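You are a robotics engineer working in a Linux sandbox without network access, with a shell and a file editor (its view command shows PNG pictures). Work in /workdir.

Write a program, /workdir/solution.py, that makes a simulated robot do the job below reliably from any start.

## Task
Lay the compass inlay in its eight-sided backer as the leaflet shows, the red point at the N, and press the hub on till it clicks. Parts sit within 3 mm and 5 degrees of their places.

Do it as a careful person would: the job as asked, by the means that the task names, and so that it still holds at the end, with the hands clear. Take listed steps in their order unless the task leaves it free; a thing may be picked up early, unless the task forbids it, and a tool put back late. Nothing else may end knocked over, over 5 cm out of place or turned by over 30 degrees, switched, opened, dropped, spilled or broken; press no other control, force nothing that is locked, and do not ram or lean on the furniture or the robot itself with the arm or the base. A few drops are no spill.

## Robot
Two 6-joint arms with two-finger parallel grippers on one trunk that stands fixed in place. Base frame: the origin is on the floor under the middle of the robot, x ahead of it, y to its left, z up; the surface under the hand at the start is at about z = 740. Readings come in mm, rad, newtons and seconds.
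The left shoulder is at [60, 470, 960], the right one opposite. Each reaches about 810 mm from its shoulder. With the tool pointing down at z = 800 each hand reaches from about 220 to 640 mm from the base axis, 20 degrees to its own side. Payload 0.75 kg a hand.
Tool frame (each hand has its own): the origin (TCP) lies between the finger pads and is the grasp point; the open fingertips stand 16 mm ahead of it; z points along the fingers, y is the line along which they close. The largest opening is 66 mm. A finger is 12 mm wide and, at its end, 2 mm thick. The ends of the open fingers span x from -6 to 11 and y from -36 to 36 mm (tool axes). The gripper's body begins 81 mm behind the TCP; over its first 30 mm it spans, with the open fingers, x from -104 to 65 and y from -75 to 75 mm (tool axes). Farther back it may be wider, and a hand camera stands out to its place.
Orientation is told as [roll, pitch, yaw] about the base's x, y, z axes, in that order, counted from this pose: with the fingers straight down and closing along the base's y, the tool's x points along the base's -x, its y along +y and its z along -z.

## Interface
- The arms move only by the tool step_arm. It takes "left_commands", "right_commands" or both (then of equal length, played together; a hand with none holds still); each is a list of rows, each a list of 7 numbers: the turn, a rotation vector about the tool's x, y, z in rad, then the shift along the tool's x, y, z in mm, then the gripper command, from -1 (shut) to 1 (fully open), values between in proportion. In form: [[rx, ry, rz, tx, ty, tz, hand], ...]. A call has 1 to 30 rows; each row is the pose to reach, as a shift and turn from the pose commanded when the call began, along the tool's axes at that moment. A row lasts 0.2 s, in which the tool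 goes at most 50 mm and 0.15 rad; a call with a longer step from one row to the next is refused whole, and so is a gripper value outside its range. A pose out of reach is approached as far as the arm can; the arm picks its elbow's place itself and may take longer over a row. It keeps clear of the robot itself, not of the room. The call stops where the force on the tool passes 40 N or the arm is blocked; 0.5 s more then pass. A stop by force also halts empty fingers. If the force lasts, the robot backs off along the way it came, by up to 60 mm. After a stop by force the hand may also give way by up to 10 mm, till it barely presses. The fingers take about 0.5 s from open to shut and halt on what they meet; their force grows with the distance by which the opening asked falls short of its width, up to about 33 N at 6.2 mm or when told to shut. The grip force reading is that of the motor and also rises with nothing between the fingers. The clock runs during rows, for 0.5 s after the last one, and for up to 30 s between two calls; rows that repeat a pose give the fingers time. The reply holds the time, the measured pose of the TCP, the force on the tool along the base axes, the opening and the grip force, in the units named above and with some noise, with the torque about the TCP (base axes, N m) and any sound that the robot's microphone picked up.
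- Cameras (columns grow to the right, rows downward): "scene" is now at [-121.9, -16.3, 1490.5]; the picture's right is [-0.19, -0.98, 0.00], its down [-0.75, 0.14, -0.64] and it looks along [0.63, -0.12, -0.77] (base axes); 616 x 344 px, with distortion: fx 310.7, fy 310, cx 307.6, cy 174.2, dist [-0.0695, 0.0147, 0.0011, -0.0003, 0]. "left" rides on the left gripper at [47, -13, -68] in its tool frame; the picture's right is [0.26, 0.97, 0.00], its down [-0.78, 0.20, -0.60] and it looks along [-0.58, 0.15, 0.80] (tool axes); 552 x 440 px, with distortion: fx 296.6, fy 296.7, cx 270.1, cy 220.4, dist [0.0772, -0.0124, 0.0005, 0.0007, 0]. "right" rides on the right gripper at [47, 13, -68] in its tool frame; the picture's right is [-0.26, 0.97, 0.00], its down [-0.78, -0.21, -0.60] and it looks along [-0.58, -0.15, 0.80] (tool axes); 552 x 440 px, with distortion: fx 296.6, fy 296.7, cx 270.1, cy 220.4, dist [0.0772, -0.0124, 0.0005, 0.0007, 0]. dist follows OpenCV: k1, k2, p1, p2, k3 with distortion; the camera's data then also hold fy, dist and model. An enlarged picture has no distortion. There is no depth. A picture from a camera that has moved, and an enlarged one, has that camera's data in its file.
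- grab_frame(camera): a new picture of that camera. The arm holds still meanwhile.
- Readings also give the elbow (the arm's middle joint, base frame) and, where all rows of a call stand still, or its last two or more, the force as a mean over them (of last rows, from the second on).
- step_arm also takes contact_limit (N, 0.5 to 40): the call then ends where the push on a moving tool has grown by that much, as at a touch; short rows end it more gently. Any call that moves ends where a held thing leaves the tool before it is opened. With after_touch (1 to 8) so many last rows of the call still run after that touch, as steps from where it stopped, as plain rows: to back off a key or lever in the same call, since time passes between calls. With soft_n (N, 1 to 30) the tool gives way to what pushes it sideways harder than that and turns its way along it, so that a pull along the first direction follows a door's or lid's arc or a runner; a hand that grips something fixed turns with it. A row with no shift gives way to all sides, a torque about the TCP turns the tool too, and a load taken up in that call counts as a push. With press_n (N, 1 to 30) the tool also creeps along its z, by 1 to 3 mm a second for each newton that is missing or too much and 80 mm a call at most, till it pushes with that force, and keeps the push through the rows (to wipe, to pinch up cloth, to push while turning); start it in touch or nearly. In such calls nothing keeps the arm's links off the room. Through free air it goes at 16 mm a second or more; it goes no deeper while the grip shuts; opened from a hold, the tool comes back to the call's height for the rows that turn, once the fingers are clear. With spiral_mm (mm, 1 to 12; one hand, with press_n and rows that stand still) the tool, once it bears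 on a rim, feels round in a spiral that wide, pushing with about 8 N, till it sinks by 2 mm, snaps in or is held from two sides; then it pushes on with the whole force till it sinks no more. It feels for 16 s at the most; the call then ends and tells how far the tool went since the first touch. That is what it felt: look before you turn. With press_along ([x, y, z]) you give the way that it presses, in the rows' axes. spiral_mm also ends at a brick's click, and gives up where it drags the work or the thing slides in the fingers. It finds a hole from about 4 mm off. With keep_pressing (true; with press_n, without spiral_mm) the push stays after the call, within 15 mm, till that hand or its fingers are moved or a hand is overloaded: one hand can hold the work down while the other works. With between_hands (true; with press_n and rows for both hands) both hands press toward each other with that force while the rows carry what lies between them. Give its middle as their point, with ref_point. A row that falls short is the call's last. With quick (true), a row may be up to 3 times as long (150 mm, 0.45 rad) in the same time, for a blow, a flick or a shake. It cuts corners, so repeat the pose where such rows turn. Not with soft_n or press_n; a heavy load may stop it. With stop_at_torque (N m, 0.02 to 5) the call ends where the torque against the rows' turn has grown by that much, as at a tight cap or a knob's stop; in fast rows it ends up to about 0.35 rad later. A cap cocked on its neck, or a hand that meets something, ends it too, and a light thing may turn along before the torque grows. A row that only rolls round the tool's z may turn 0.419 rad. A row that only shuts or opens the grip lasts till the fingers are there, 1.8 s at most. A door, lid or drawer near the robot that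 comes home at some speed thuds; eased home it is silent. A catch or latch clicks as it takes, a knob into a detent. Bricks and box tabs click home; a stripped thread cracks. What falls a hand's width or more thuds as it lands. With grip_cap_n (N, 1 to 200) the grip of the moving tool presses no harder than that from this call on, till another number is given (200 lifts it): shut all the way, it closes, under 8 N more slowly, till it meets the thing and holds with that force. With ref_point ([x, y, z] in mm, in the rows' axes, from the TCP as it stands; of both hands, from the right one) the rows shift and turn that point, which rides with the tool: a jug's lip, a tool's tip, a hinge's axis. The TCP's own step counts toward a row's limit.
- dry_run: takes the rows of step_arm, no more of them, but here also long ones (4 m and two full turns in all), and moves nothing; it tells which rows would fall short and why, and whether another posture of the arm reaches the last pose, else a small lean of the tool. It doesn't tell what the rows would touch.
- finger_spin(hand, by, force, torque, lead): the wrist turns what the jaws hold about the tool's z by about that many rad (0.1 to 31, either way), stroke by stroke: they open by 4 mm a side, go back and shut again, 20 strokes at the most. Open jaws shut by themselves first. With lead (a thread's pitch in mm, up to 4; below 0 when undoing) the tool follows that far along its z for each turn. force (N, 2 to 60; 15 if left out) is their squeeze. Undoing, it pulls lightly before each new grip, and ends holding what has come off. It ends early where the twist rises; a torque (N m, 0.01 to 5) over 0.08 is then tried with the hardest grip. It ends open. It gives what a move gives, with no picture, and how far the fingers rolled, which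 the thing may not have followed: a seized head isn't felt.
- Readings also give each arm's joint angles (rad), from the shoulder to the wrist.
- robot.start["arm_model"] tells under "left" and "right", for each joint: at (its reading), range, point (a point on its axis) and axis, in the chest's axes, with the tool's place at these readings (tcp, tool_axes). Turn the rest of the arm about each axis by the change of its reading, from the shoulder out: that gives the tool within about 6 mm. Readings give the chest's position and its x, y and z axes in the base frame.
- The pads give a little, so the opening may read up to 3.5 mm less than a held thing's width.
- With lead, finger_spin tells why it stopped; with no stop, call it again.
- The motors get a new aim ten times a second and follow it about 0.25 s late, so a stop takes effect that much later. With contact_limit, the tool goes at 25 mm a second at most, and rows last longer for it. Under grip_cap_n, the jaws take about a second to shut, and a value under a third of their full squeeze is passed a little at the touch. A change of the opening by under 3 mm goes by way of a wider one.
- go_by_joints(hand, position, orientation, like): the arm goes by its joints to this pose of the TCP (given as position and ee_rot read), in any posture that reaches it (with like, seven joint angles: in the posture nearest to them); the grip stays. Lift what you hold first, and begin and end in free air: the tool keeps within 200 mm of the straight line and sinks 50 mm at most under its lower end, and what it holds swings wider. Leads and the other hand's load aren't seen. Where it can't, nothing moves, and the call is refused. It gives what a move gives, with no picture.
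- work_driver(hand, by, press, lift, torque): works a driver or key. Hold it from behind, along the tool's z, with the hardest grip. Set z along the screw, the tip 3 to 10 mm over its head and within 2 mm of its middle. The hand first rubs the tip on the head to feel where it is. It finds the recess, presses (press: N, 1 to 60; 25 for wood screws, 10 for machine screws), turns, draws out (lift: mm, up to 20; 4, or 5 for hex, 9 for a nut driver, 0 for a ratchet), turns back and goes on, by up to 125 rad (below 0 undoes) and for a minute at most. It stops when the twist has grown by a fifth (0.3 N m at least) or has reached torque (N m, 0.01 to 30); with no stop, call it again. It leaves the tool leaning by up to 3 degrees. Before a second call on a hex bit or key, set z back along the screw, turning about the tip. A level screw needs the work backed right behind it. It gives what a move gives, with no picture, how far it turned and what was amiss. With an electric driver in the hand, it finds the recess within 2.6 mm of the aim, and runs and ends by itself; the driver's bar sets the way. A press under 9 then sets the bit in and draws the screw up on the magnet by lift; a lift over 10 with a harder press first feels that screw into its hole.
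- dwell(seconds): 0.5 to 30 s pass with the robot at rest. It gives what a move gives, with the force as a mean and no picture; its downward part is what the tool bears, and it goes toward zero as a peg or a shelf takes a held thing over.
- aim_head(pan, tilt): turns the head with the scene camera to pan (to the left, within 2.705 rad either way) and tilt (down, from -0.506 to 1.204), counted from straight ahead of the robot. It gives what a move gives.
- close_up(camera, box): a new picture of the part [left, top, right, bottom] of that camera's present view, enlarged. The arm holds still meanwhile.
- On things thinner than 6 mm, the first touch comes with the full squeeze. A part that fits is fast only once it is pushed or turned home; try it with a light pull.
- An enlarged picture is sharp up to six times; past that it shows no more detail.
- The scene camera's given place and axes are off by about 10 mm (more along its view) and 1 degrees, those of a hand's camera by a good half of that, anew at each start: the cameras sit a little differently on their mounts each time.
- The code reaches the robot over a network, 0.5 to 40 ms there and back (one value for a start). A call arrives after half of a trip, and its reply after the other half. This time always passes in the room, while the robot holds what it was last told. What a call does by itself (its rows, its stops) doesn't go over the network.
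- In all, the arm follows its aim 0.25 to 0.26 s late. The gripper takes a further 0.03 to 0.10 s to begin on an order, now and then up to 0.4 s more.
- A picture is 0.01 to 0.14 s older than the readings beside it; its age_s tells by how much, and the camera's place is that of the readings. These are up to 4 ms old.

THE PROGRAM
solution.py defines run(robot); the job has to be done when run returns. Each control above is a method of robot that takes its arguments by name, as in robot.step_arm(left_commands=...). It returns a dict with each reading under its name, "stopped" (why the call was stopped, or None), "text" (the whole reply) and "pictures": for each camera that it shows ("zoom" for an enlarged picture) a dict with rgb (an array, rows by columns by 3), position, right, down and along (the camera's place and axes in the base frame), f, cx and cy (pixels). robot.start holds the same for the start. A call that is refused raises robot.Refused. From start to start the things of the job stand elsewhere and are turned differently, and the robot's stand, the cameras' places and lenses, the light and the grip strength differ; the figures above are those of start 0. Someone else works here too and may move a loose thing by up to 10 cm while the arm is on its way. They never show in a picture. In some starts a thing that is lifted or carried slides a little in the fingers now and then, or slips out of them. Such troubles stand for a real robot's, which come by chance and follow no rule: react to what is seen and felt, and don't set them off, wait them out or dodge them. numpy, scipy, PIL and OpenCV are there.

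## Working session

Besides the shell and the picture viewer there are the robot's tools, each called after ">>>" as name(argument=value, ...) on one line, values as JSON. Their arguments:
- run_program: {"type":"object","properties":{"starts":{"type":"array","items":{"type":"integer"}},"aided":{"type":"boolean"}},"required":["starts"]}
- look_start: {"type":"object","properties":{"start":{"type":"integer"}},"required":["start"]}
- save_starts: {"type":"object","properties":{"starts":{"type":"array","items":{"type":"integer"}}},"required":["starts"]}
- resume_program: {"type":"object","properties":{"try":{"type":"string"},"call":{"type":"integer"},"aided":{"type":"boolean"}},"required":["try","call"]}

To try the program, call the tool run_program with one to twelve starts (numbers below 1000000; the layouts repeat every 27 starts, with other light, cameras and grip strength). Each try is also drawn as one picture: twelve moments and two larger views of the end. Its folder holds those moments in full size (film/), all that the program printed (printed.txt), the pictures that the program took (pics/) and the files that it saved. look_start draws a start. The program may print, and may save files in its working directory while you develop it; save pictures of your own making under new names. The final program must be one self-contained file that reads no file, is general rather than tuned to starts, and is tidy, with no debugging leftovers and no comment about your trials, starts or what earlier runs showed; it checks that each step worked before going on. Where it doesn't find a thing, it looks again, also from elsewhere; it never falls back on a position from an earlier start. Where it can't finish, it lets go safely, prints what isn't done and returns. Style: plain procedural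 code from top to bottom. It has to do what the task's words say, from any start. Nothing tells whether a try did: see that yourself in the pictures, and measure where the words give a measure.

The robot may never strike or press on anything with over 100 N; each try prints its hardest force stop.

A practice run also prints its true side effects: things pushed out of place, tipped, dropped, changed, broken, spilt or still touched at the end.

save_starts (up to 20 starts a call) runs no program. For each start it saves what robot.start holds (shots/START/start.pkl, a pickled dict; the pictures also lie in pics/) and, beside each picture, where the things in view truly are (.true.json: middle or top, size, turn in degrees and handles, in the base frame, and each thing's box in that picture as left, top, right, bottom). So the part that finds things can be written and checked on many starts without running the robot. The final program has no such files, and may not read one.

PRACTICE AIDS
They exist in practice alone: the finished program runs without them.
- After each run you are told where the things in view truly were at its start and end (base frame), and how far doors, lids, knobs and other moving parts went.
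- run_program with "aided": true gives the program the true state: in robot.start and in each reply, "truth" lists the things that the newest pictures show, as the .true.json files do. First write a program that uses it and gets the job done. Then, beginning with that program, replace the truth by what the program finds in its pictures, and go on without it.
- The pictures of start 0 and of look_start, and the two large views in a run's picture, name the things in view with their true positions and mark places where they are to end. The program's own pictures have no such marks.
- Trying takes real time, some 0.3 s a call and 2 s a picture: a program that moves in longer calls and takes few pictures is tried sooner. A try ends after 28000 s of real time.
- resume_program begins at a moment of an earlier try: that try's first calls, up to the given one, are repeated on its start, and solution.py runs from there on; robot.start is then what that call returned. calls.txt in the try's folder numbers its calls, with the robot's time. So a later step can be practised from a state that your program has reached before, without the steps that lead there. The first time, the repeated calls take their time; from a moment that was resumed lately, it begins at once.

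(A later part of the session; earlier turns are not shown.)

```bash
cd /workdir; cat src/f_world.py src/g_handling.py
```

```text
# ---------------------------------------------------------------- the map
def head_views(robot):
    """The whole picture of the head camera, and enlarged ones that cover the area."""
    whole = new_view(robot.grab_frame(camera="scene")["pictures"]["scene"])
    size = np.array(whole["blind"].shape[::-1])
    corners = project(whole, [(x, y, TABLE) for x in (AREA[0][0] + 30, AREA[0][1] - 20) for y in AREA[1]])
    low, high, box = np.maximum(corners.min(0), 0), np.minimum(corners.max(0), size), size * whole["lens"][0, 0] / 1100
    starts = [np.linspace(low[k], high[k] - box[k], int(np.ceil((high - low)[k] / (box[k] - 6)))) for k in (0, 1)]
    return [whole] + [new_view(robot.close_up(camera="scene", box=[int(value) for value in (x, y, x + box[0], y + box[1])])["pictures"]["zoom"])
                      for x, y in itertools.product(*starts)]


def still_there(view, things, members):
    """Fit things anew where they were last seen; false if they aren't there."""
    if agreement(view, things, members)[0] < 0.8:
        fit_again(view, things, members, 6, True)
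    refine(view, things, [group_of(members, 2, True)], (3, 2, 2))
    return agreement(view, things, members)[0] > 0.72


def clicked(world):
    """Whether the hub has been heard to click on, and not to come off again."""
    heard = world["arms"]["left"]["heard"]
    return max(heard.rfind("snap"), heard.rfind("click")) > heard.rfind("pop")


def stays_seated(world, view, piece):
    return clicked(world) if piece["kind"] == "hub" else agreement(view, world["things"], [piece])[0] > 0.45


def survey(world):
    """With the hands out of the way, find the backer and the pieces with the head camera."""
    for arm in world["arms"].values():
        if not arm["parked"]:
            park(arm)
    first = world["head"] is None
    if first:
        pan, tilt = (0, 0.8) + RANDOM.uniform(-0.1, 0.1, 2) * (world["troubles"] > 0)
        world["robot"].aim_head(pan=pan, tilt=tilt)
    views = head_views(world["robot"])
    view, rough = (even_colours(mosaic(views, scale)) for scale in (1.0, 2.0))
    backer, given = world["things"][0], view["camera"]
    if not first:
        view["camera"] = rough["camera"] = world["head"] @ given
    if first or not still_there(view, assembly_of(world), assembly_of(world)):
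        find_backer(view, rough, assembly_of(world))
    if first:
        true_up(view, [backer], (8, 6, 4, 3, 2))
        rough["camera"] = view["camera"]
    if agreement(view, assembly_of(world), [backer])[0] < 0.5:
        raise RuntimeError("the backer isn't found")
    world["things"] = [backer] + [thing for thing in world["things"][1:] if (
        still_there(view, world["things"], [thing]) if thing["place"] is None else stays_seated(world, view, thing))]
    for tumbled in (False, True):
        find_pieces(view, rough, world["things"], tumbled)
    if first:
        true_up(view, world["things"], (3, 2, 2))
        rough["camera"], world["head"] = view["camera"], view["camera"] @ inv(given)
        world["home"] = backer["pose"][:2, 3].copy()
    for thing in world["things"]:
        thing["doubt"] = 1.0 if thing["place"] is not None or lies_flat(thing) else 6.0
    map_table(world, rough)
    world["stale"] = False


def seek(world):
    """Look for missing pieces from elsewhere: with the hand cameras, from high over the table."""
    for arm, (x, y, yaw) in itertools.product(world["arms"].values(), ((470, 180, 0), (420, 330, -1.4), (480, 250, 1.2), (500, 200, 2.6))):
        if missing_from(world["things"]):
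            take_turn(world, arm)
            arm["opening"], sign = 66.0, SIDES[arm["side"]]
            travel(arm, level(*(x, y * sign) + RANDOM.uniform(-25, 25, 2), TABLE + 190, yaw * sign) @ DOWN)
            seen = look(world, arm)
            view, rough = (even_colours(mosaic([seen], scale)) for scale in (1.0, 2.0))
            find_pieces(view, rough, world["things"], True)
    world["stale"], world["lost"] = False, len(missing_from(world["things"]))


def room_map(blocked):
    """How far each cell is from the nearest blocked one."""
    return cv2.distanceTransform(np.uint8(~blocked), cv2.DIST_L2, 5)


def map_table(world, rough):
    """Note where the table is bare, and how far each pixel of the head camera is from things that may be tall."""
    bare = np.uint8(greenish(rough["image"]) | shown(rough, world["things"], 5))
    brightest, dimmest = rough["image"].max(2), rough["image"].min(2)
    grey = (brightest - dimmest < 0.2 * brightest) & (brightest > 85) & (brightest < 215)
    tall = ~(bare | cv2.morphologyEx(np.uint8(grey), cv2.MORPH_OPEN, np.ones((7, 7)))).astype(bool)
    tall[int(project(rough, (STAND + 15, 0, TABLE))[1]):] = False
    tall = cv2.morphologyEx(np.uint8(tall), cv2.MORPH_OPEN, np.ones((2, 2)))
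    tall = cv2.morphologyEx(cv2.morphologyEx(tall, cv2.MORPH_CLOSE, np.ones((9, 9))), cv2.MORPH_OPEN, np.ones((9, 9))) > 0
    x, y = np.meshgrid(*(np.arange(*span) for span in AREA), indexing="ij")
    at = project(rough, np.stack([x, y, np.full(x.shape, TABLE)], -1))
    world["bare"] = look_up(cv2.morphologyEx(bare, cv2.MORPH_CLOSE, np.ones((3, 3))), at, cv2.INTER_NEAREST) > 0
    world["room"] = dict(rough, image=2 * np.minimum(room_map(tall), 100) - 2 * room_map(~tall))


def heights_round(world, piece):
    """How high the stand and the things on the table are, with a wider margin round the other loose pieces."""
    held = [arm["held"] for arm in world["arms"].values()]
    known = assembly_of(world) + [piece] * (not any(piece is other for other in held))
    heights = np.maximum(height_map(known), height_map([other for other in loose_in(world) if other is not piece], 3))
    heights[:int(STAND - AREA[0][0])] = 90
    return heights


@functools.lru_cache(maxsize=256)
def hand_points(width):
    """Points on the fingers, the camera, the gripper's body and the wrist, in the tool frame."""
    rings = np.vstack(finger_rings(width, 0, 4, 9, 15, 22, 32, 46, 62))
    camera = list(itertools.product((30, 66), (-30, 0, 30), (-62,)))
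    body = list(itertools.product((-104, -60, -20, 20, 65), (-75, -37, 0, 37, 75), (-77, -115)))
    wrist = list(itertools.product((-50, 50), (-50, 50), (-160, -200)))
    return np.vstack([rings.reshape(-1, 3), ((rings + np.roll(rings, 1, 1)) / 2).reshape(-1, 3), camera, body, wrist])


def hand_fits(heights, tool, opening):
    points = carry(tool, hand_points(opening))
    return (points[:, 2] - TABLE - heights[cells(points)]).min() > 2.5


def hand_room(world, tool):
    """How far the hand is from where the head camera can't rule out something tall; below 0 if it is in there."""
    points = carry(tool, hand_points(66))
    if world["room"] is None:
        return 100
    rooms = [look_up(world["room"]["image"], project(world["room"], where)[None])[0] for where in (points, raised(points[:, :2], TABLE))]
    return np.max(rooms + [points[:, 2] - TABLE - 220], axis=0).min()


def take_turn(world, arm):
    """Only one hand at a time is over the table."""
    for other in world["arms"].values():
        if other is not arm and not other["parked"]:
            park(other)
    arm["parked"] = False


# ---------------------------------------------------------------- picking up and putting down
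def slice_of(kind, stance, along):
    """The points of a piece in this stance that lie beside a finger so far along it."""
    points = carry(stances(kind)[stance], edge_points(kind))
    return points[abs(points[:, 0] - along) < 6]


def new_grasp(kind, stance, along, height, turn, pitch=0.0, roll=0.0):
    """The tool's pose in a piece's frame, with the fingertips so far along it and so high, the width there and the span to open over."""
    across = slice_of(kind, stance, along)[:, 1]
    tool = level(along, (across.min() + across.max()) / 2, height, turn) @ pose((0, pitch, 0)) @ pose((roll, 0, 0))
    return {"tool": inv(stances(kind)[stance]) @ tool @ DOWN @ shifted(*-FINGERTIP), "width": np.ptp(across), "span": np.ptp(across)}


def seat_grasps(kind):
    """The grasps from straight above that leave the fingers room beside the seated pieces, the best first."""
    if kind == "hub":
        return [new_grasp(kind, 0, 0, HUB_SIDE - 6.5, turn) for turn in np.arange(8) * np.pi / 4]
    alongs, depth = {"short": ((1, 1), 7.5), "brown": ((15, -15), 10)}.get(kind, ((0, 0), 10))
    return [new_grasp(kind, 0, along, HEIGHT - depth, turn) for along, turn in zip(alongs, (0, np.pi))]


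@functools.lru_cache(maxsize=None)
def all_grasps(kind, stance):
    """Grasps that are good enough to carry a piece to another spot, as (cost, grasp), the best first."""
    alongs = {"hub": (0,), "short": (0, -11, 11, 22)}.get(kind, (0, -18, 18, -34, 34) if kind in BORDERS else (0, -11, 11, 22, 36))
    turns = [(turn, 0) for turn in range(0, 360, 30)] if (kind, stance) == ("hub", 0) else itertools.product((0, 180), (0, -18, 18, -33, 33, -48, 48))
    grasps, frame = [], stances(kind)[stance]
    for along, (turn, skew), pitch, roll in itertools.product(alongs, turns, range(-49, 50, 7), range(-36, 37, 6)):
        grasp, top = new_grasp(kind, stance, along, 0, *np.radians([turn + skew, pitch, roll])), min(slice_of(kind, stance, along)[:, 2].max(), HUB_SIDE)
        grasp["span"] = (grasp["width"] + 10 * np.sin(np.radians(abs(skew)))) / np.cos(np.radians(skew))
        opened, shut = (carry(frame @ grasp["tool"], np.reshape(finger_rings(width, 0), (8, 3)))[:, 2] for width in (grasp["span"] + 13, grasp["width"]))
        height = max(3.5 - opened.min(), top - 12 - shut.max())
        if grasp["span"] < 58 and height + max(shut[:4].min(), shut[4:].min()) < top - 5:
            cost = abs(along) / 3 + abs(skew) / 1.5 + abs(pitch) / 3 + (pitch / 14) ** 2 + abs(roll) * 0.8 + (roll / 6) ** 2
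            grasps.append((cost, dict(grasp, tool=inv(frame) @ shifted(0, 0, height) @ frame @ grasp["tool"])))
            if (pitch, roll) == (0, 0):     # the same by the upper edge alone, for where something lies close
                grasps.append((cost + 8, dict(grasp, tool=inv(frame) @ shifted(0, 0, top - 5) @ frame @ grasp["tool"])))
    return sorted(grasps, key=lambda pair: pair[0])


def whim(world):
    """A chance share of a cost, so that what went wrong isn't tried the same way again."""
    return RANDOM.uniform(0, 6 * max(0, world["troubles"] - 1))


def room_to_grasp(arm, heights, where, grasp):
    """The opening with which the arm can take this grasp on a piece that lies there, or None."""
    tool = where @ grasp["tool"]
    if margin_of(joints_for(arm["side"], tool)) > -0.5:
        opening = next((opening for opening in np.minimum(np.round(grasp["span"]) + (22, 17, 13, 9, 7), 66) if hand_fits(heights, tool, opening)), None)
        if opening and reaches(arm, tool, shifted(0, 0, CLEAR + 5) @ tool):
            return opening
    return None


def any_grasp(world, arm, piece):
    """The arm's best way to pick a piece up, as (cost, grasp, opening), or None."""
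    heights, best = heights_round(world, piece), None
    for cost, grasp in all_grasps(piece["kind"], stance_of(piece)):
        if best and cost >= best[0]:
            break
        opening = room_to_grasp(arm, heights, piece["pose"], grasp)
        if opening:
            crowding = max(0, 15 - hand_room(world, piece["pose"] @ grasp["tool"]))
            cost += crowding + (grasp["span"] + 22 - opening) / 2 + whim(world)
            best = (cost, grasp, opening) if crowding < 40 and (not best or cost < best[0]) else best
    return best


def seat_of(world, place):
    """The pose in which a piece sits at this place."""
    _, eighths, distance = PLACES[place]
    return world["things"][0]["pose"] @ level(0, 0, FLOOR, eighths * np.pi / 4) @ shifted(distance, 0, 0)


def entry_poses(kind):
    """A piece's way into its pocket, in the frame of its seat: tilted, one end first, along the pocket and down."""
    if kind == "hub":
        return [shifted(0, 0, height) for height in (34, 14, 2)]
    pivot, tilt, start = {"brown": (BORDER[1][0], 0.16, -3), "orange": (BORDER[0][0], -0.11, 7),
                          "short": (SHORT[2][0], 0.13, -6)}.get(kind, (LONG[2][0], 0.10, -7))
    push = 4 * np.sign(pivot)
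    return [shifted(pivot + slide, 0, height) @ pose((0, angle, 0)) @ shifted(-pivot, 0, 0)
            for slide, height, angle in ((start, 28, tilt), (start, 9, tilt), (start, 0.5, tilt), (push, 0, tilt), (push, -1.5, 0), (0, -4, 0))]


def grasps_for(world, place):
    """The seat grasps with which the left hand reaches this place."""
    kind, seat = PLACES[place][0], seat_of(world, place)
    return [grasp for grasp in seat_grasps(kind)
            if reaches(world["arms"]["left"], *[seat @ step @ grasp["tool"] for step in entry_poses(kind)], margin=0.02)]


def seat_grasp(world, heights, where, grasps):
    """The first of these grasps that the left hand can take on a piece that lies there, with its opening, or None."""
    for grasp in grasps:
        opening = room_to_grasp(world["arms"]["left"], heights, where, grasp)
        if opening and hand_room(world, where @ grasp["tool"]) > 8:
            return grasp, opening
    return None


def find_spot(world, arm, grasps):
    """A free spot for the held piece, off the backer's way, where the left hand can take one of the grasps, if any are given."""
    piece = arm["held"]
    heights, stance, base = heights_round(world, piece), stances(piece["kind"])[stance_of(piece)], base_of(piece)
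    outline = carry(stance, edge_points(piece["kind"]))[::5]
    if stance_of(piece):    # with room to tip it over
        outline = np.vstack([outline + (0, y, 0) for y in (-12, 10, 32, 54)])
    room, spots = room_map((heights > 0) | ~world["bare"] | world["way"]), []
    for x, y in itertools.product(np.arange(250, 700, 14), np.arange(-560, 600, 14)):
        outs = [np.hypot(x - SHOULDER[0], y - SHOULDER[1] * SIDES[side]) for side in {arm["side"], "left" if grasps else arm["side"]}]
        if 270 < min(outs) and max(outs) < 680 and room[cells([(x, y)])][0] > 22:
            strain = sum(max(0, out - 530) for out in outs) / 4 + norm(base[:2, 3] - (x, y)) / 25 + whim(world)
            for yaw in np.arange(16) * np.pi / 8:
                spot = level(x, y, TABLE, yaw)
                gap = room[cells(carry(spot, outline))].min()
                if gap > 9:
                    spots.append((strain + max(0, 28 - gap) + abs(wrap(yaw - yaw_of(base))), spot @ stance))
    for _, spot in sorted(spots, key=lambda pair: pair[0]):
        tool = spot @ inv(arm["grip"])
        if (margin_of(joints_for(arm["side"], tool)) > -0.3 and hand_room(world, tool) > 15
                and hand_fits(heights, shifted(0, 0, 4) @ tool, round(arm["width"]) + 16)
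                and reaches(arm, tool, shifted(0, 0, CLEAR + 5) @ tool, margin=0.05)
                and (not grasps or seat_grasp(world, heights, spot, grasps))):
            return spot
    return None


def miss_of(arm, target):
    """From the fingertips to where they should be."""
    return carry(target, FINGERTIP) - carry(tool_of(arm), FINGERTIP)


def pick_up(world, arm, piece, grasp, opening):
    take_turn(world, arm)
    arm["opening"] = opening
    for _ in range(2):
        travel(arm, lifted(arm, piece["pose"] @ grasp["tool"], max(CLEAR, corners_of(piece)[:, 2].max() - TABLE + 18)))
        if not sees(look(world, arm), piece):
            raise RuntimeError(f"the {piece['kind']} piece isn't where it was")
        target = piece["pose"] @ grasp["tool"]
        if norm(miss_of(arm, target)[:2]) < 10:
            break
    glide(arm, shifted(0, 0, 25) @ target, target)
    miss = miss_of(arm, target)
    note("miss", miss)
    if -9 < miss[2] < -2:
        glide(arm, shifted(0, 0, miss[2]) @ target)
        note("miss", miss_of(arm, target))
    if abs(miss_of(arm, target) - (0, 0, 1)).max() > 6:
        raise RuntimeError(f"the fingers don't get down beside the {piece['kind']} piece")
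    set_fingers(arm, 0)
    piece["doubt"] = 4.0
    if arm["width"] < 0.5 * grasp["width"]:
        raise RuntimeError(f"the fingers missed the {piece['kind']} piece")
    arm["held"], arm["taken from"], arm["grip"] = piece, piece["pose"], inv(tool_of(arm)) @ piece["pose"]
    arm["grip"][1, 3] = inv(grasp["tool"])[1, 3]
    glide(arm, lifted(arm, shifted(0, 0, 20) @ tool_of(arm), CLEAR))


def let_go(arm, extra):
    """Open the fingers by so much."""
    arm["held"].update(pose=tool_of(arm) @ arm["grip"], doubt=3.0)
    set_fingers(arm, min(66, arm["width"] + extra))
    arm["held"] = None


def tip_over(arm, piece):
    """Turn the piece that lies between the open fingers by a quarter, pushing its upper edge round its far lower one."""
    base, section = base_of(piece), slice_of(piece["kind"], stance_of(piece), 0)
    lever = np.array([section[:, 1].min() - 3 - section[:, 1].max(), section[:, 2].max() - 7])
    set_fingers(arm, 48)
    tool, path = tool_of(arm), []
    for angle in np.linspace(0, -1.25, 6):
        tip = carry(pose((angle, 0, 0), (0, section[:, 1].max() + 24, 0)), (0, *lever))
        path.append(shifted(*(carry(base, tip) - carry(tool, FINGERTIP))) @ tool)
    glide(arm, *path, pace=3)
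    arm["world"]["stale"] = True


def put_down(world, arm, grasps=()):
    """Lay the held piece on a free spot, else back where it came from, and turn it up if it lies on its side."""
    piece = arm["held"]
    spots = (find_spot(world, arm, wanted) for wanted in ([grasps, ()] if grasps and stance_of(piece) == 0 else [()]))
    spot = next((spot for spot in spots if spot is not None), arm["taken from"])
    note("put", spot[:2, 3], np.degrees(yaw_of(spot)), spot is arm["taken from"])
    target = spot @ inv(arm["grip"])
    travel(arm, lifted(arm, target, 30))
    glide(arm, shifted(0, 0, 8) @ target, shifted(0, 0, -1.5) @ target, pace=6)
    if miss_of(arm, target)[2] < -9 and world["troubles"] < 3:
        raise RuntimeError("something lies on the spot")
    let_go(arm, 14)
    piece["pose"] = spot if spot is arm["taken from"] else flattened(piece)
    if stance_of(piece) and spot is not arm["taken from"]:
        tip_over(arm, piece)
    glide(arm, lifted(arm, tool_of(arm), CLEAR + 10))
    if spot is arm["taken from"]:
        raise RuntimeError(f"there is no free spot for the {piece['kind']} piece")


def move_aside(world, wanted, grasps=()):
    """Carry a piece to a free spot with whichever hand takes it best; if none can, carry off a piece that hems it in."""
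    for piece in sorted(loose_in(world), key=lambda piece: norm((piece["pose"] - wanted["pose"])[:3, 3])):
        ways = [(any_grasp(world, arm, piece), arm) for arm in world["arms"].values()
                if norm((piece["pose"] - wanted["pose"])[:3, 3]) < 90
                and np.hypot(*(piece["pose"][:3, 3] - SHOULDER * (1, SIDES[arm["side"]], 1))[:2]) < 820]
        ways = [(way[0] + 3 * (arm["side"] == "right"), arm, way[1:]) for way, arm in ways if way]
        if ways:
            _, arm, way = min(ways, key=lambda choice: choice[0])
            pick_up(world, arm, piece, *way)
            look(world, arm)
            return put_down(world, arm, grasps if piece is wanted else ())
    raise RuntimeError(f"no hand can take the {wanted['kind']} piece")
```

```bash
cd /workdir; cat src/d_survey.py src/e_hand.py
```

```text
# ---------------------------------------------------------------- the survey of the table
AREA = ((170.0, 860.0), (-660.0, 660.0))     # x and y that the head camera looks over


def overhead(position, scale):
    """An empty view from this place straight down onto the area, with scale mm to a pixel."""
    (near, far), (right, left) = AREA
    focal, size = (position[2] - TABLE) / scale, (int((far - near) / scale), int((left - right) / scale))
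    lens = np.array([[focal, 0, (left - position[1]) / scale], [0, focal, (far - position[0]) / scale], [0, 0, 1]])
    return {"image": np.zeros(size + (3,), np.float32), "lens": lens, "blind": np.ones(size, bool),
            "camera": level(*position, np.pi / 2) @ DOWN}


def mosaic(views, scale):
    """Views from one place, put together as one that looks straight down."""
    whole = overhead(views[0]["camera"][:3, 3], scale)
    for view in views:
        mapping = whole["lens"] @ whole["camera"][:3, :3].T @ view["camera"][:3, :3] @ inv(view["lens"])
        inner = np.pad(np.uint8(~view["blind"][2:-2, 2:-2]), 2)
        covered = cv2.warpPerspective(inner, mapping, whole["blind"].shape[::-1], flags=cv2.INTER_NEAREST) > 0
        whole["image"][covered] = cv2.warpPerspective(view["image"], mapping, covered.shape[::-1], flags=cv2.INTER_CUBIC)[covered]
        whole["blind"] &= ~covered
    return whole


def cropped(view, middle, radius):
    """The part of a view about a point."""
    low = np.clip(np.round(project(view, middle) - radius), 0, np.array(view["blind"].shape[::-1]) - 2 * radius).astype(int)
    part = np.s_[low[1]:low[1] + 2 * radius, low[0]:low[0] + 2 * radius]
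    return dict(view, image=view["image"][part], blind=view["blind"][part], lens=view["lens"] - np.outer([*low, 0], [0, 0, 1]))


def ground(view, at, z):
    """The point at this height that shows at a pixel."""
    ray = view["camera"][:3, :3] @ inv(view["lens"]) @ (*at, 1)
    return view["camera"][:3, 3] + ray * (z - view["camera"][2, 3]) / ray[2]


def greenish(image):
    """Where a picture with evened colours shows the table, in light or in shade."""
    red, green, blue = cv2.split(cv2.GaussianBlur(image, (0, 0), 1))
    return (green - np.maximum(red, blue) > 0.06 * green) & (green > 50) & (green < 200)


def even_colours(view):
    """Take the light and the camera's cast out of an overhead view, by the table's colour."""
    image, size = view["image"], (len(view["blind"]) // 5,) * 2
    some = image[~view["blind"]][::7]
    greenness = some[:, 1] / (some[:, 0] + 1)
    image *= GREEN / np.median(some[greenness >= np.median(greenness)], axis=0)
    for _ in range(2):
        table = cv2.erode(np.float32(greenish(image)), np.ones((5, 5)))[..., None]
        colour, share = (cv2.blur(cv2.blur(source, size), size) for source in (image * table, table))
        image *= GREEN * (share[..., None] + 0.01) / (colour + 0.01 * GREEN)
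    return view


def contrast(image):
    """Colours as they stand out from the table's, with shade counting for little."""
    root = np.sqrt(np.maximum(image, 0)) - np.sqrt(GREEN)
    return np.float32(root - 0.6 * root.mean(-1, keepdims=True))


def oddness(view, things):
    """For each pixel, by how much it differs from what these things would show."""
    labels, colours, _ = paint(view, things)
    return ((contrast(view["image"]) - cv2.GaussianBlur(contrast(colours)[labels], (0, 0), 0.8)) ** 2).sum(2) * ~view["blind"]


def best_match(view, odd, parts, middle, roam, turns):
    """Shift and turn things about a point, to where they explain most of what is odd in the view: (gain, motion)."""
    radius = 92 if parts[0]["kind"] == "backer" else 42
    window, patch = cropped(view, middle, radius + roam), cropped(view, middle, radius)
    seen = contrast(window["image"]) * ~window["blind"][..., None]
    seen = np.dstack([2 * seen, cropped(dict(view, image=odd), middle, radius + roam)["image"] - (seen ** 2).sum(2)])
    best = (-np.inf, np.eye(4))
    for angle in np.linspace(0, 2 * np.pi, turns, endpoint=False):
        motion = level(*middle, angle) @ shifted(*-middle)
        labels, colours, _ = paint(patch, [dict(part, pose=motion @ part["pose"]) for part in parts])
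        model = cv2.GaussianBlur(np.dstack([contrast(colours)[labels], np.float32(labels > 0)]), (0, 0), 0.8)
        gains = cv2.matchTemplate(seen, model, cv2.TM_CCORR) - (model[..., :3] ** 2).sum()
        if gains.max() > best[0]:
            corner = np.array(np.unravel_index(gains.argmax(), gains.shape)[::-1])
            best = (gains.max(), shifted(*(ground(window, project(patch, middle) + corner, middle[2]) - middle)) @ motion)
    return best


def settle(view, things, members, spread):
    """Fit things that move as one to a view."""
    group = new_group(members, shifted(*corners_of(members[0]).mean(0)), spread)
    search(view, things, group, 400)
    refine(view, things, [group], (4, 3, 2))


def hand_to_camera(view, group):
    """Put a group back, and move the camera so that it sees the same."""
    back = inv(motion_of(group, group["moved"]))
    view["camera"] = back @ view["camera"]
    move_things(group["members"], back)


def true_up(view, things, reaches):
    """Correct an overhead view's tilt and height by the known sizes of things that lie flat."""
    whole = new_group(things, shifted(500, 0, TABLE), (0.02, 0.02, 0, 0, 0, 15))
    refine(view, things, [whole] + [new_group([thing], shifted(*thing["pose"][:3, 3]), (0, 0, 0.05, 30, 30, 0)) for thing in things], reaches)
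    hand_to_camera(view, whole)


def find_backer(view, rough, assembly):
    """Move the backer, with what sits in it, to where it is in the view."""
    warm = np.uint8(~greenish(rough["image"]) & (rough["image"][..., 0] > 1.25 * rough["image"][..., 2]))
    depth = cv2.distanceTransform(np.pad(cv2.morphologyEx(warm, cv2.MORPH_CLOSE, np.ones((7, 7))), 1), cv2.DIST_L2, 5)[1:-1, 1:-1]
    middle = ground(rough, np.unravel_index(depth.argmax(), depth.shape)[::-1], TABLE + PLATE)
    move_things(assembly, shifted(*(middle - assembly[0]["pose"][:3, 3])[:2], 0))
    move_things(assembly, best_match(rough, oddness(rough, []), assembly, middle, 25, 72)[1])
    settle(view, assembly, assembly, (0, 0, 0.04, 5, 5, 0))


def cells(points):
    """The rows and columns of points in the maps of the table, which have a cell for each mm."""
    index = np.clip(np.round(np.asarray(points)[:, :2] - [AREA[0][0], AREA[1][0]]), 0, np.ptp(AREA, axis=1) - 1).astype(int)
    return index[:, 0], index[:, 1]


def empty_map():
    return np.zeros(np.ptp(AREA, axis=1).astype(int), np.float32)


def cover(grid, points, value):
    """Fill what lies between these points in a map."""
    return cv2.fillConvexPoly(grid, cv2.convexHull(np.int32(np.c_[cells(points)][:, ::-1])), float(value))


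def height_map(things, margin=0.5):
    """How high these things stand over the table, each grown by a margin."""
    heights = empty_map()
    for corners in sorted((corners_of(thing) for thing in things), key=lambda points: points[:, 2].max()):
        cover(heights, np.vstack([corners + step for step in raised(polygon(margin), 0)]), corners[:, 2].max() - TABLE)
    return heights


def come_to_rest(view, heights, piece):
    """Slide a piece along the view's line of sight, to where it lies on what is under it."""
    points = carry(piece["pose"], edge_points(piece["kind"]))
    ray = view["camera"][:3, 3] - points.mean(0)
    for rise in TABLE - points[:, 2].min() + np.arange(0, 45):
        moved = points + rise * ray / ray[2]
        if np.mean(moved[:, 2] - TABLE < heights[cells(moved)] - 4) < 0.01:
            break
    piece["pose"] = shifted(*(rise * ray / ray[2])) @ piece["pose"]
    if tilt_of(base_of(piece)) < 0.09 and moved[:, 2].min() < TABLE + 0.5:
        piece["pose"] = flattened(piece)


def identify(view, rough, things, at, kinds, tumbled):
    """The piece of one of these kinds that shows about a pixel of the rough view, or None. Unless tumbled, it lies upright."""
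    heights = cv2.erode(height_map(things), np.ones((5, 5)))
    support = heights[cells([ground(rough, at, TABLE + PLATE + HEIGHT)])][0] * tumbled
    middle, odd, guesses = ground(rough, at, TABLE + support + HEIGHT / 2), oddness(rough, things), []
    for kind in kinds:
        for stance in stances(kind)[:None if tumbled else 1]:
            start = new_thing(kind, shifted(*middle[:2], TABLE + support) @ stance)
            gain, motion = best_match(rough, odd, [start], middle, 24, 1 if kind == "hub" and stance[2, 2] > 0.9 else 36)
            guesses.append((gain, new_thing(kind, motion @ start["pose"])))
    guesses = sorted(guesses, key=lambda guess: -guess[0])[:6]
    pieces = [piece for gain, piece in guesses if gain > max(300, 0.6 * guesses[0][0])]
    pieces += [new_thing(piece["kind"], piece["pose"] @ level(0, 0, 0, np.pi)) for piece in pieces if piece["kind"] in BORDERS and stance_of(piece) == 0]
    near, fits = cropped(view, middle, 130), []
    for piece in pieces:
        settle(near, things + [piece], [piece], (0, 0, 0.06, 3, 3, 0))
        for tipped in range(1 + tumbled):
            if tipped:
                piece = dict(piece)
                settle(near, things + [piece], [piece], (0.2, 0.2, 0.1, 4, 4, 0))
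            if tumbled:
                come_to_rest(view, heights, piece)
            share, count = agreement(near, things + [piece], [piece])
            if share > (0.7 if tumbled else 0.8) and count > 25:
                fits.append((oddness(near, things + [piece]).sum() + 1500 * (1 - share) + 200 * tipped, piece))
    best = min(fits, key=lambda fit: fit[0], default=(np.inf, None))
    return best[1] if best[0] < oddness(near, things).sum() else None


def shown(view, things, margin):
    """Where in a view the things show, and so many pixels around them."""
    return cv2.dilate(np.uint8(paint(view, things)[0] > 0), np.ones((2 * margin + 1,) * 2)) > 0


def missing_from(things):
    kinds = [kind for kind, _, _ in PLACES]
    for thing in things[1:]:
        kinds.remove(thing["kind"])
    return kinds


def find_pieces(view, rough, things, tumbled):
    """Add to things those of the missing pieces that account for what else stands out in the view."""
    table = cv2.morphologyEx(np.uint8(greenish(rough["image"])), cv2.MORPH_OPEN, np.ones((3, 3)))
    surface = cv2.morphologyEx(table, cv2.MORPH_OPEN, np.ones((15, 15))) | shown(rough, things[:1], 0)
    untried = cv2.fillConvexPoly(np.zeros_like(table), cv2.convexHull(cv2.findNonZero(surface)), 1) & ~rough["blind"]
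    alone = cv2.blur(np.float32(table | shown(rough, things, 3)), (41, 41))
    for _ in range(12 if tumbled else 60):
        odd = cv2.blur(oddness(rough, things), (3, 3)) > 2 if tumbled else False
        depth = cv2.distanceTransform(np.uint8(untried & np.where(shown(rough, things, 2), odd, 1 - table)), cv2.DIST_L2, 3)
        promise = np.minimum(depth, 8) * (depth > 3.2) * alone ** 2
        wanted = missing_from(things)
        if promise.max() < 0.5 or not wanted:
            break
        at = np.unravel_index(promise.argmax(), depth.shape)[::-1]
        piece = identify(view, rough, things, at, sorted(set(wanted) | (set() if tumbled else twins(wanted))), tumbled)
        cv2.circle(untried, tuple(map(int, at)), 12, 0, -1)
        if piece is not None and piece["kind"] in wanted:
            things.append(piece)


def twins(kinds):
    """The kinds that differ from these by their colour alone."""
    return {other for kind in kinds if kind in PIECES for other in PIECES if PIECES[other][0] == PIECES[kind][0]}


# ---------------------------------------------------------------- the hand cameras
def true_mount(picture, tool, width):
    """Where the camera truly sits on the tool, from how the fingers show in its picture."""
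    fits = []
    for _ in range(4):
        view, fingers = new_view(picture), [dict(new_thing("fingers", np.eye(4), width), lowest=-10)]
        view["camera"] = inv(tool) @ view["camera"]
        group = new_group(fingers, view["camera"], (0.007, 0.007, 0.007, 4, 4, 8))
        search(view, fingers, group)
        refine(view, fingers, [group], (5, 4, 3, 2, 2))
        hand_to_camera(view, group)
        fits.append((agreement(view, fingers, fingers, 1.5)[0], view["camera"]))
    return max(fits, key=lambda fit: fit[0])[1]


def finger_shadow(lens, size, mount, width):
    """Where the fingers hide the picture."""
    mask = np.zeros(size, np.uint8)
    for rings in finger_rings(width, 62, 0):
        fill(mask, [cv2.convexHull(np.float32(pixels(lens, carry(inv(mount), rings.reshape(-1, 3)))))[:, 0]], 1)
    return cv2.dilate(mask, np.ones((9, 9))) > 0


def new_arm(world, side):
    robot = world["robot"]
    arm = {"world": world, "robot": robot, "side": side, "opening": 66.0, "heard": "", "held": None, "grip": None, "parked": False,
           "errors": np.zeros((7, 6)), "covariance": np.diag(LINK_ERRORS.ravel() ** 2), "sightings": [], "offset": np.eye(4)}
    take_readings(arm, robot.start)
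    arm["aim"], arm["mount"] = arm["joints"], None
    return arm


def assembly_of(world):
    return [thing for thing in world["things"] if thing["kind"] == "backer" or thing["place"] is not None]


def loose_in(world):
    return [thing for thing in world["things"] if thing["kind"] != "backer" and thing["place"] is None]


def group_of(members, doubt, flat=False):
    """A piece, or the backer with what sits in it, whose pose may be off by about so much."""
    first = members[0]
    turn, tipping = doubt / (150 if first["kind"] == "backer" else 40), not (flat or lies_flat(first))
    return new_group(members, shifted(*corners_of(first).mean(0)), (turn * tipping, turn * tipping, turn, doubt, doubt, doubt * tipping))


def fit_again(view, things, members, doubt, flat=False):
    """Seek things that aren't where they were thought to be. They stay as they were if they aren't found."""
    before = [thing["pose"] for thing in members]
    for _ in range(2):
        group = group_of(members, doubt, flat)
        search(view, things, group)
        refine(view, things, [group])
        if agreement(view, things, members)[0] > FITS:
            return True
        for thing, old in zip(members, before):
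            thing["pose"] = old
    return False


def fit_held(view, arm, things):
    """Measure how the held piece sits in the fingers: it may have slid along the pads, or tipped between them."""
    tool, spin, fits = view["camera"] @ inv(arm["mount"]), arm["held"]["kind"] != "hub", []
    # The hub's side mirrors what is round it, and a border piece's side may be as bright as its top.
    piece = dict(arm["held"], lowest=-1 if spin else HUB_SIDE - 1, plain=arm["held"]["kind"] in BORDERS)
    for spread in ((0.005, 0.007, 0.007 * spin, 4, 0.4, 0.5), (0.008, 0.04, 0.015 * spin, 6, 0.5, 2), (0.015, 0.2, 0.04 * spin, 8, 0.8, 4),
                   (0.02, 0.5, 0.08 * spin, 14, 1, 8), (0.25, 0.1, 0.25 * spin, 3, 3, 3)):
        piece["pose"] = tool @ arm["grip"]
        group = new_group([piece], tool @ shifted(*FINGERTIP), spread)
        search(view, things + [piece], group)
        refine(view, things + [piece], [group])
        share, count = agreement(view, things + [piece], [piece], 1.0)
        fits.append((share * (count > 30) - 0.06 * len(fits), piece["pose"]))
        if fits[-1][0] > 0.82:
            break
    share, found = max(fits, key=lambda fit: fit[0])
    note("held", [fit[0] for fit in fits])
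    if share > FITS - 0.1:
        arm["grip"] = inv(tool) @ found
    arm["held"]["pose"] = tool @ arm["grip"]
    return share > FITS - 0.1


def look(world, arm):
    """Take a picture with the hand camera, and correct by it the arm, what it holds and the things in view."""
    view = new_view(world["robot"].grab_frame(camera=arm["side"])["pictures"][arm["side"]])
    arm["offset"] = np.eye(4)
    expected, slopes = error_slopes(arm, arm["joints"])
    view["camera"] = expected @ arm["mount"]
    view["blind"] |= finger_shadow(view["lens"], view["blind"].shape, arm["mount"], arm["width"])
    things = [thing for thing in world["things"] if thing is not arm["held"]]
    if arm["held"]:
        view["holds"] = fit_held(view, arm, things)
        view["clear"], view["blind"] = view["blind"], view["blind"] | shown(view, [arm["held"]], 5)
    prior = 2 * slopes @ arm["covariance"] @ slopes.T + np.diag([0.005] * 3 + [0.8] * 3) ** 2
    whole = new_group(things, shifted(*expected[:3, 3]), prior)
    groups = [group_of(members, members[0]["doubt"]) for members in [[thing] for thing in loose_in(world) if thing is not arm["held"]] + [assembly_of(world)]]
    search(view, things, whole)
    groups = [group for group in groups if in_view(view, group["members"][0])]
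    spread = refine(view, things, [whole] + groups, (8, 6, 4, 3, 2, 2))[:6, :6]
    hand_to_camera(view, whole)
    view["found"], good = [], 0
    for members in (group["members"] for group in groups):
        share, count = agreement(view, things, members)
        if count > 25 and (share > FITS or fit_again(view, things, members, 8)):
            view["found"].append(members[0])
            members[0]["doubt"], good = 1.0, good + count * (share > FITS)
        elif count > 80:
            world["stale"] = True
    if good > 100:
        add_sighting(arm, expected, view["camera"] @ inv(arm["mount"]), prior, spread)
    arm["offset"] = view["camera"] @ inv(arm["mount"]) @ inv(tool_of(arm))
    return view


def add_sighting(arm, expected, found, prior, spread):
    """Keep what a picture told of the tool's pose beyond what was expected of it."""
    information = inv(spread) - inv(prior)
    evidence = inv(spread) @ np.r_[twist(found @ inv(expected))[:3], (found - expected)[:3, 3]]
    blur = inv(np.eye(6) + information @ np.diag([0.003] * 3 + [0.5] * 3) ** 2)
    arm["sightings"].append((arm["joints"], expected, blur @ information, blur @ evidence))
    learn_errors(arm)


def sees(view, thing):
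    return any(thing is other for other in view["found"])
```

```bash
cd /workdir; cat src/b_vision.py dev/tail.py dev/mk.sh dev/sum.sh
```

```text
# ---------------------------------------------------------------- seeing
def new_view(picture):
    """A picture without distortion, with its lens and its camera's pose."""
    image, blind = picture["rgb"].astype(np.float32), np.zeros(picture["rgb"].shape[:2], np.uint8)
    lens = np.array([[picture["f"], 0, picture["cx"]], [0, picture.get("fy", picture["f"]), picture["cy"]], [0, 0, 1]])
    if np.any(picture.get("dist", 0)):
        maps = cv2.initUndistortRectifyMap(lens, np.array(picture["dist"], float), None, lens, image.shape[1::-1], cv2.CV_32FC1)
        image = cv2.remap(image, *maps, cv2.INTER_CUBIC, borderMode=cv2.BORDER_REPLICATE)
        blind = cv2.dilate(cv2.remap(blind, *maps, cv2.INTER_NEAREST, borderValue=1), np.ones((5, 5)))
    axes = np.c_[picture["right"], picture["down"], picture["along"]]
    return {"image": cv2.GaussianBlur(image, (0, 0), 0.6), "lens": lens, "blind": blind > 0,
            "camera": pose(Rotation.from_matrix(axes).as_rotvec(), picture["position"])}


def pixels(lens, points):
    """Where points, given in the camera's frame, show in its picture."""
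    return points[..., :2] / np.maximum(points[..., 2:], 1e-3) * lens.diagonal()[:2] + lens[:2, 2]


def project(view, points):
    return pixels(view["lens"], carry(inv(view["camera"]), points))


def in_view(view, thing):
    seen = carry(inv(view["camera"]), corners_of(thing))
    at = pixels(view["lens"], seen[seen[:, 2] > 3])
    return len(at) > 0 and (at.max(0) > 0).all() and (at.min(0) < view["blind"].shape[::-1]).all()


def look_up(image, where, method=cv2.INTER_LINEAR):
    return cv2.remap(image, where.astype(np.float32), None, method, borderMode=cv2.BORDER_REPLICATE)


def fill(image, loops, value):
    cv2.fillPoly(image, [np.round(np.clip(loop, -1e5, 1e5) * 16).astype(np.int32) for loop in loops], value, shift=4)


def far_to_near(things, eye):
    """The order in which things cover each other."""
    middles = np.array([corners_of(thing).mean(0) for thing in things]).reshape(-1, 3)
    depths = norm(middles - eye, axis=1) - 2 * middles[:, 2]
    if things and things[0]["kind"] == "backer":
        outward = (middles - middles[0])[:, :2]
        depths[0] = 1e4
        depths[(norm(outward, axis=1) > RIM) & ((outward * (eye - middles)[:, :2]).sum(1) < 0)] += 1e5
    return np.argsort(-depths)


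def colours_of(thing):
    """Each face's colour. A "plain" thing is taken to look the same all over, so that only its outline counts."""
    form = shape_of(thing)
    upward = 0.8 if thing.get("plain") else np.clip(np.round(2 * form["normals"] @ thing["pose"][2, :3]) / 2, 0, 1)[:, None]
    return np.float32(upward * form["colours"][:, 0] + (1 - upward) * form["colours"][:, 1])


def paint(view, things):
    """What the view should show: a face's number for each pixel, the faces' colours, each thing's first number."""
    labels, back = np.zeros(view["blind"].shape, np.int32), inv(view["camera"])
    firsts = np.cumsum([1] + [len(shape_of(thing)["faces"]) for thing in things])
    for index in far_to_near(things, view["camera"][:3, 3]):
        form, seen = shape_of(things[index]), back @ things[index]["pose"]
        if in_view(view, things[index]):
            for face in np.flatnonzero(((inv(seen)[:3, 3] - form["anchors"]) * form["normals"]).sum(1) > 0):
                loops = [np.maximum(carry(seen, loop), (-1e5, -1e5, 3)) for loop in form["faces"][face][0]]
                fill(labels, [pixels(view["lens"], loop) for loop in loops], int(firsts[index] + face))
    return labels, np.vstack([GREEN] + [colours_of(thing) for thing in things]), firsts


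def edge_samples(view, things, chosen, gap=4.0):
    """Points on the visible edges of the chosen things, above their "lowest", with each edge's normal and step in colour."""
    labels, colours, firsts = paint(view, things)
    size, parts = np.array(labels.shape[::-1]), []
    for index, thing in enumerate(things):
        if not any(thing is other for other in chosen):
            continue
        form, seen = shape_of(thing), inv(view["camera"]) @ thing["pose"]
        starts, ends = carry(seen, form["starts"]), carry(seen, form["ends"])
        ahead = np.minimum(starts[:, 2], ends[:, 2]) > 3
        spans = pixels(view["lens"], ends) - pixels(view["lens"], starts)
        counts = (np.minimum(norm(spans, axis=1), 900) / gap + np.arange(len(spans)) * 0.618 % 1).astype(int) * ahead
        edge = np.repeat(np.arange(len(spans)), counts)
        share = (np.arange(len(edge)) - (np.cumsum(counts) - counts)[edge] + 0.5) / counts[edge]
        local = form["starts"][edge] + share[:, None] * (form["ends"] - form["starts"])[edge]
        parts.append((np.full(len(edge), index), firsts[index] + form["owners"][edge], local,
                      carry(thing["pose"], local), unit(spans[edge, ::-1] * (-1, 1))))
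    owner, face, local, point, normal = map(np.concatenate, zip(*parts))
    at = project(view, point)
    probes = np.clip(np.round(at + np.reshape([-3, -1.6, 0, 1.6, 3], (5, 1, 1)) * normal), 0, size - 1).astype(int)
    found = labels[probes[..., 1], probes[..., 0]]
    deep, inside, _, outside, beyond = colours[found]
    keep = (((at > 6) & (at < size - 7)).all(1) & (found[1] == face) & (deep == inside).all(1) & (outside == beyond).all(1)
            & (norm(outside - inside, axis=1) > 25) & ~view["blind"][probes[2, :, 1], probes[2, :, 0]])
    keep &= local[:, 2] > np.array([thing.get("lowest", -1) for thing in things])[owner]
    samples = {"owner": owner, "local": local, "point": point, "at": at, "normal": normal, "step": outside - inside}
    return {name: values[keep] for name, values in samples.items()}, colours[labels]


def find_edges(view, samples, reach):
    """How far from each sample, along its normal, the picture has such a step in colour, and whether it has one."""
    steps = np.arange(-reach - 1, reach + 1.01, 0.5)
    profile = look_up(view["image"], samples["at"][:, None] + steps[:, None] * samples["normal"][:, None], cv2.INTER_CUBIC)
    slope, steps = np.einsum("nsc,nc->ns", profile[:, 2:] - profile[:, :-2], unit(samples["step"])), steps[1:-1]
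    best, rows = np.argmax((slope * np.exp(-0.5 * (steps / reach) ** 2))[:, 1:-1], 1) + 1, np.arange(len(slope))
    for _ in range(2):
        climb = (slope[rows, best + 1] > slope[rows, best]) * 1 - (slope[rows, best - 1] > slope[rows, best])
        best = np.clip(best + climb, 1, len(steps) - 2)
    before, peak, after = slope[rows, best - 1], slope[rows, best], slope[rows, best + 1]
    real = (peak >= before) & (peak >= after) & (peak > np.maximum(3, 0.06 * norm(samples["step"], axis=1)))
    return steps[best] + real * 0.25 * (before - after) / np.minimum(before - 2 * peak + after, -1e-6), real


def agreement(view, things, chosen, tolerance=2.0):
    """The share of the chosen things' edge samples that the picture bears out, and their number."""
    samples, _ = edge_samples(view, things, chosen, 3)
    if len(samples["at"]) == 0:
        return 0.0, 0
    offsets, real = find_edges(view, samples, tolerance + 1)
    return np.mean(real & (abs(offsets) < tolerance)), len(offsets)


def new_group(members, frame, spread):
    """Things that move as one, about a frame, by about so much in each of the six ways (or with this covariance)."""
    spread = np.asarray(spread, float)
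    return {"members": members, "frame": frame.copy(), "moved": np.zeros(6),
            "covariance": np.diag(spread ** 2 + 1e-12) if spread.ndim == 1 else spread}


def motion_of(group, moved):
    return group["frame"] @ untwist(moved) @ inv(group["frame"])


def search(view, things, group, tries=1500):
    """Move a group to where its edges suit the picture best, by a random search from coarse to fine."""
    samples, expected = edge_samples(view, things, group["members"])
    if len(samples["at"]) < 8:
        return
    picked = RANDOM.permutation(len(samples["at"]))[:200]
    at, normal = samples["at"][picked], samples["normal"][picked]
    points, seen = carry(inv(group["frame"]), samples["point"][picked]), inv(view["camera"]) @ group["frame"]
    root = np.linalg.cholesky(group["covariance"])
    guesses = RANDOM.normal(size=(2 * tries, 6)) * RANDOM.uniform(0.2, 1.5, (2 * tries, 1))
    for width, scatter in ((12, 0.25), (9, 0.18), (7, 0.12), (5, 0.08), (4, 0.05), (3, 0.03), (2.5, 0.0)):
        image, model = (cv2.GaussianBlur(source, (0, 0), width / 2.5) for source in (view["image"], expected))
        step = (look_up(model, at[None] + width * normal) - look_up(model, at[None] - width * normal))[0]
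        moves = guesses @ root.T
        turns = seen[:3, :3] @ Rotation.from_rotvec(moves[:, :3]).as_matrix()
        where = pixels(view["lens"], points @ turns.transpose(0, 2, 1) + carry(seen, moves[:, 3:])[:, None])
        found = look_up(image, where + width * normal) - look_up(image, where - width * normal)
        match = 2 * (found * step).sum(2) / ((found ** 2).sum(2) + (step ** 2).sum(1) + 400)
        hidden = look_up(view["blind"].astype(np.uint8), where, cv2.INTER_NEAREST) > 0
        score = np.where(hidden, 0.1, match).mean(1) - 0.002 * (guesses ** 2).sum(1)
        best = guesses[np.argsort(-score)[:40]]
        parents = best[(RANDOM.random(tries) ** 2 * len(best)).astype(int)]
        blend = (best[RANDOM.integers(len(best), size=tries)] - parents) * RANDOM.normal(0, 0.3, (tries, 1))
        guesses = np.vstack([best, parents + blend + RANDOM.normal(size=(tries, 6)) * RANDOM.uniform(0, scatter, (tries, 1))])
    group["moved"] = root @ best[0]
    move_things(group["members"], motion_of(group, group["moved"]))


def refine(view, things, groups, reaches=(6, 4, 3, 2)):
    """Move groups, each inside those before it, till their edges lie on the picture's. Gives the fit's covariance."""
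    prior = np.zeros((6 * len(groups),) * 2)
    for k, group in enumerate(groups):
        prior[6 * k:6 * k + 6, 6 * k:6 * k + 6] = inv(group["covariance"])
    belongs = np.array([[any(thing is member for member in group["members"]) for thing in things] for group in groups])
    chosen, weights = [thing for thing, used in zip(things, belongs.any(0)) if used], prior

    def motions(index):
        return itertools.accumulate([np.eye(4)] + [motion_of(group, group["moved"]) if belongs[k, index] else np.eye(4)
                                                   for k, group in enumerate(groups)], np.matmul)

    bases = [inv(list(motions(index))[-1]) @ thing["pose"] for index, thing in enumerate(things)]
    for reach in reaches:
        samples, _ = edge_samples(view, things, chosen)
        if len(samples["at"]) < 8:
            break
        offsets, real = find_edges(view, samples, reach)
        owner, normal = samples["owner"], samples["normal"]
        goal = (samples["at"] * normal).sum(1) + offsets
        for softness in (0.6, 0.35, 0.25, 0.25):
            poses = np.array([thing["pose"] for thing in things])[owner]
            points = np.einsum("nij,nj->ni", poses[:, :3, :3], samples["local"]) + poses[:, :3, 3]
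            seen = carry(inv(view["camera"]), points)
            miss = (pixels(view["lens"], seen) * normal).sum(1) - goal
            across = normal * view["lens"].diagonal()[:2] / seen[:, 2:]
            slope = np.c_[across, -(across * seen[:, :2]).sum(1) / seen[:, 2]] @ view["camera"][:3, :3].T
            jacobian = np.hstack([np.c_[np.cross(points - group["frame"][:3, 3] - group["frame"][:3, :3] @ group["moved"][3:], slope)
                                        @ group["frame"][:3, :3], slope @ group["frame"][:3, :3]] * belongs[k, owner][:, None]
                                  for k, group in enumerate(groups)])
            trust = real / (1 + (miss / (softness * reach + 0.3)) ** 2) ** 2
            weights = jacobian.T @ (jacobian * trust[:, None]) + prior
            moved = np.concatenate([group["moved"] for group in groups])
            moved -= np.linalg.solve(weights, jacobian.T @ (trust * miss) + prior @ moved)
            for group, numbers in zip(groups, moved.reshape(-1, 6)):
                group["moved"] = numbers
            for index in np.flatnonzero(belongs.any(0)):
                things[index]["pose"] = list(motions(index))[-1] @ bases[index]
    return inv(weights)



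# ======================================================== development harness
import os, sys, pickle, time, traceback
sys.path.insert(0,'/workdir/dev')
np.set_printoptions(suppress=True,precision=1,linewidth=200)
_log=open('log.txt','w',buffering=1)
def say(*a): print('[%d]'%_n[0],*a,file=_log)
_n=[0];_t0=time.time()
class Proxy:
    def __init__(s,r): s.r=r;s.start=r.start;s.Refused=r.Refused
    def __getattr__(s,k):
        f=getattr(s.r,k)
        def g(**kw):
            o=f(**kw);_n[0]+=1
            if 'text' in o:
                x=[l for l in o['text'].split('\n') if ': [' not in l and not l.startswith(('stops so far','stopped in','t:','left_','right_','pictures'))]
                if o.get('stopped') or (x and k in('step_arm','go_by_joints')): say('REPLY',k,o.get('stopped'),x)
                _last[0]=o if 'left_wrist_force' in o else _last[0]
            return o
        return g
_last=[None]
def _draw(view,things):
    im=np.clip(view['image'],0,255).astype(np.uint8)[:,:,::-1].copy()
    sm,_=edge_samples(view,things,things)
    if len(sm['at']):
        off,ok=find_edges(view,sm,3)
        for x,o in zip(sm['at'],ok&(abs(off)<2)): cv2.circle(im,tuple(np.round(x).astype(int)),1,(0,255,0) if o else (255,0,255),-1)
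    return im
def _wrap(name,pre=None,post=None):
    f=globals()[name]
    def g(*a,**k):
        if pre: pre(*a,**k)
        r=f(*a,**k)
        if post: post(r,*a,**k)
        return r
    globals()[name]=g
def _p(M): return np.r_[M[:3,3]-(0,0,TABLE),np.degrees(yaw_of(M))].round().astype(int)
def _d(M): t=twist(M);return np.r_[np.degrees(t[:3]),t[3:]]
def _look(v,world,arm):
    os.makedirs('dbg',exist_ok=True);cv2.imwrite('dbg/%04d.jpg'%_n[0],_draw(dict(v,blind=v.get('clear',v['blind'])),world['things']))
    T=tool_of(arm);T0=inv(arm['offset'])@T
    say('  look',arm['side'][0],'found',len(v['found']),'stale' if world['stale'] else '','off',np.degrees(twist(arm['offset'])[:3]),(T-T0)[:3,3],*(['held',v['holds'],'w',arm['width'],'chg',_d(inv(_g[0])@arm['grip'])] if arm['held'] else []))
_g=[None]
_wrap('look',lambda w,a:_g.__setitem__(0,a['grip']),_look)
def _mt(world,rough): os.makedirs('dbg',exist_ok=True);cv2.imwrite('dbg/%04d_s.jpg'%_n[0],_draw(rough,world['things']))
_wrap('map_table',_mt)
_wrap('survey',None,lambda r,w:say('survey',len(w['things']),'backer',_p(w['things'][0]['pose']),'missing',missing_from(w['things']),'strays',[(p['kind'],stance_of(p),_p(base_of(p)),round(np.degrees(tilt_of(base_of(p))))) for p in loose_in(w) if stance_of(p) or not lies_flat(p)],'%.0fs'%(time.time()-_t0)))
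_wrap('pick_up',lambda w,a,p,g,o:say('pick',a['side'][0],p['kind'],_p(p['pose']),'lean',np.degrees(np.arcsin((p['pose']@g['tool'])[2,:2])),'at',carry(g['tool'],FINGERTIP),'open',o),lambda r,w,a,p,g,o:say('  w',a['width'],'of %.1f'%g['width']))
_wrap('draw_backer',lambda w,g:say('slide',g),lambda r,w,g:say('  slid',_p(w['things'][0]['pose'])))
def note(tag,*a):
    if tag in('over','in'):
        arm,world,place=a;say('  '+tag,_d(inv(seat_of(world,place))@tool_of(arm)@arm['grip']),'F',_last[0]['left_wrist_force'])
    elif tag=='force': say('  F',_last[0]['left_wrist_force'])
    elif tag.startswith('TROUBLE'): say('!!',tag)
    else: say('  '+tag,*[np.round(np.array(x,float),2) for x in a])
def _strip(world): return {**world,'robot':None,'arms':{k:{**a,'robot':None,'world':None} for k,a in world['arms'].items()}}
def checkpoint(world,name):
    say('== checkpoint',name,'%.0fs'%(time.time()-_t0));os.makedirs('ck',exist_ok=True);pickle.dump((_n[0],_strip(world)),open('ck/%s.pkl'%name,'wb'))
def restore(robot,path):
    _n[0],world=pickle.load(open(path,'rb'));world['robot']=robot
    for a in world['arms'].values(): a['robot']=robot;a['world']=world
    return world

_wrap('seek',None,lambda r,w:say('seek',missing_from(w['things'])))
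_wrap('tip_over',lambda a,p:say('tip over'))
_wrap('lay',None,lambda r,w,p:checkpoint(w,str(p+1)))
_run=run
def run(robot):
    try: _run(Proxy(robot))
    except Exception: say(traceback.format_exc());print(traceback.format_exc()[-300:])
    say('END %.0fs'%(time.time()-_t0))
cd /workdir/src && cat [a-y]_*.py > ../dev/lib.py
if [ -n "$1" ]; then cat ../dev/lib.py ../dev/tail.py ../dev/$1.py > ../solution.py; fi
# brief log: sh dev/sum.sh RUN [from] [to]
grep -v "look.*[0-9.] *\]$" runs/$1/log.txt | grep -v "  held \[" | awk -F'[][]' -v a=${2:-0} -v b=${3:-99999} '$2>=a && $2<=b' | sed -e 's/look \(.\) found \([0-9]*\).*held/L\2 held/' -e 's/  */ /g' | cut -c1-150
```

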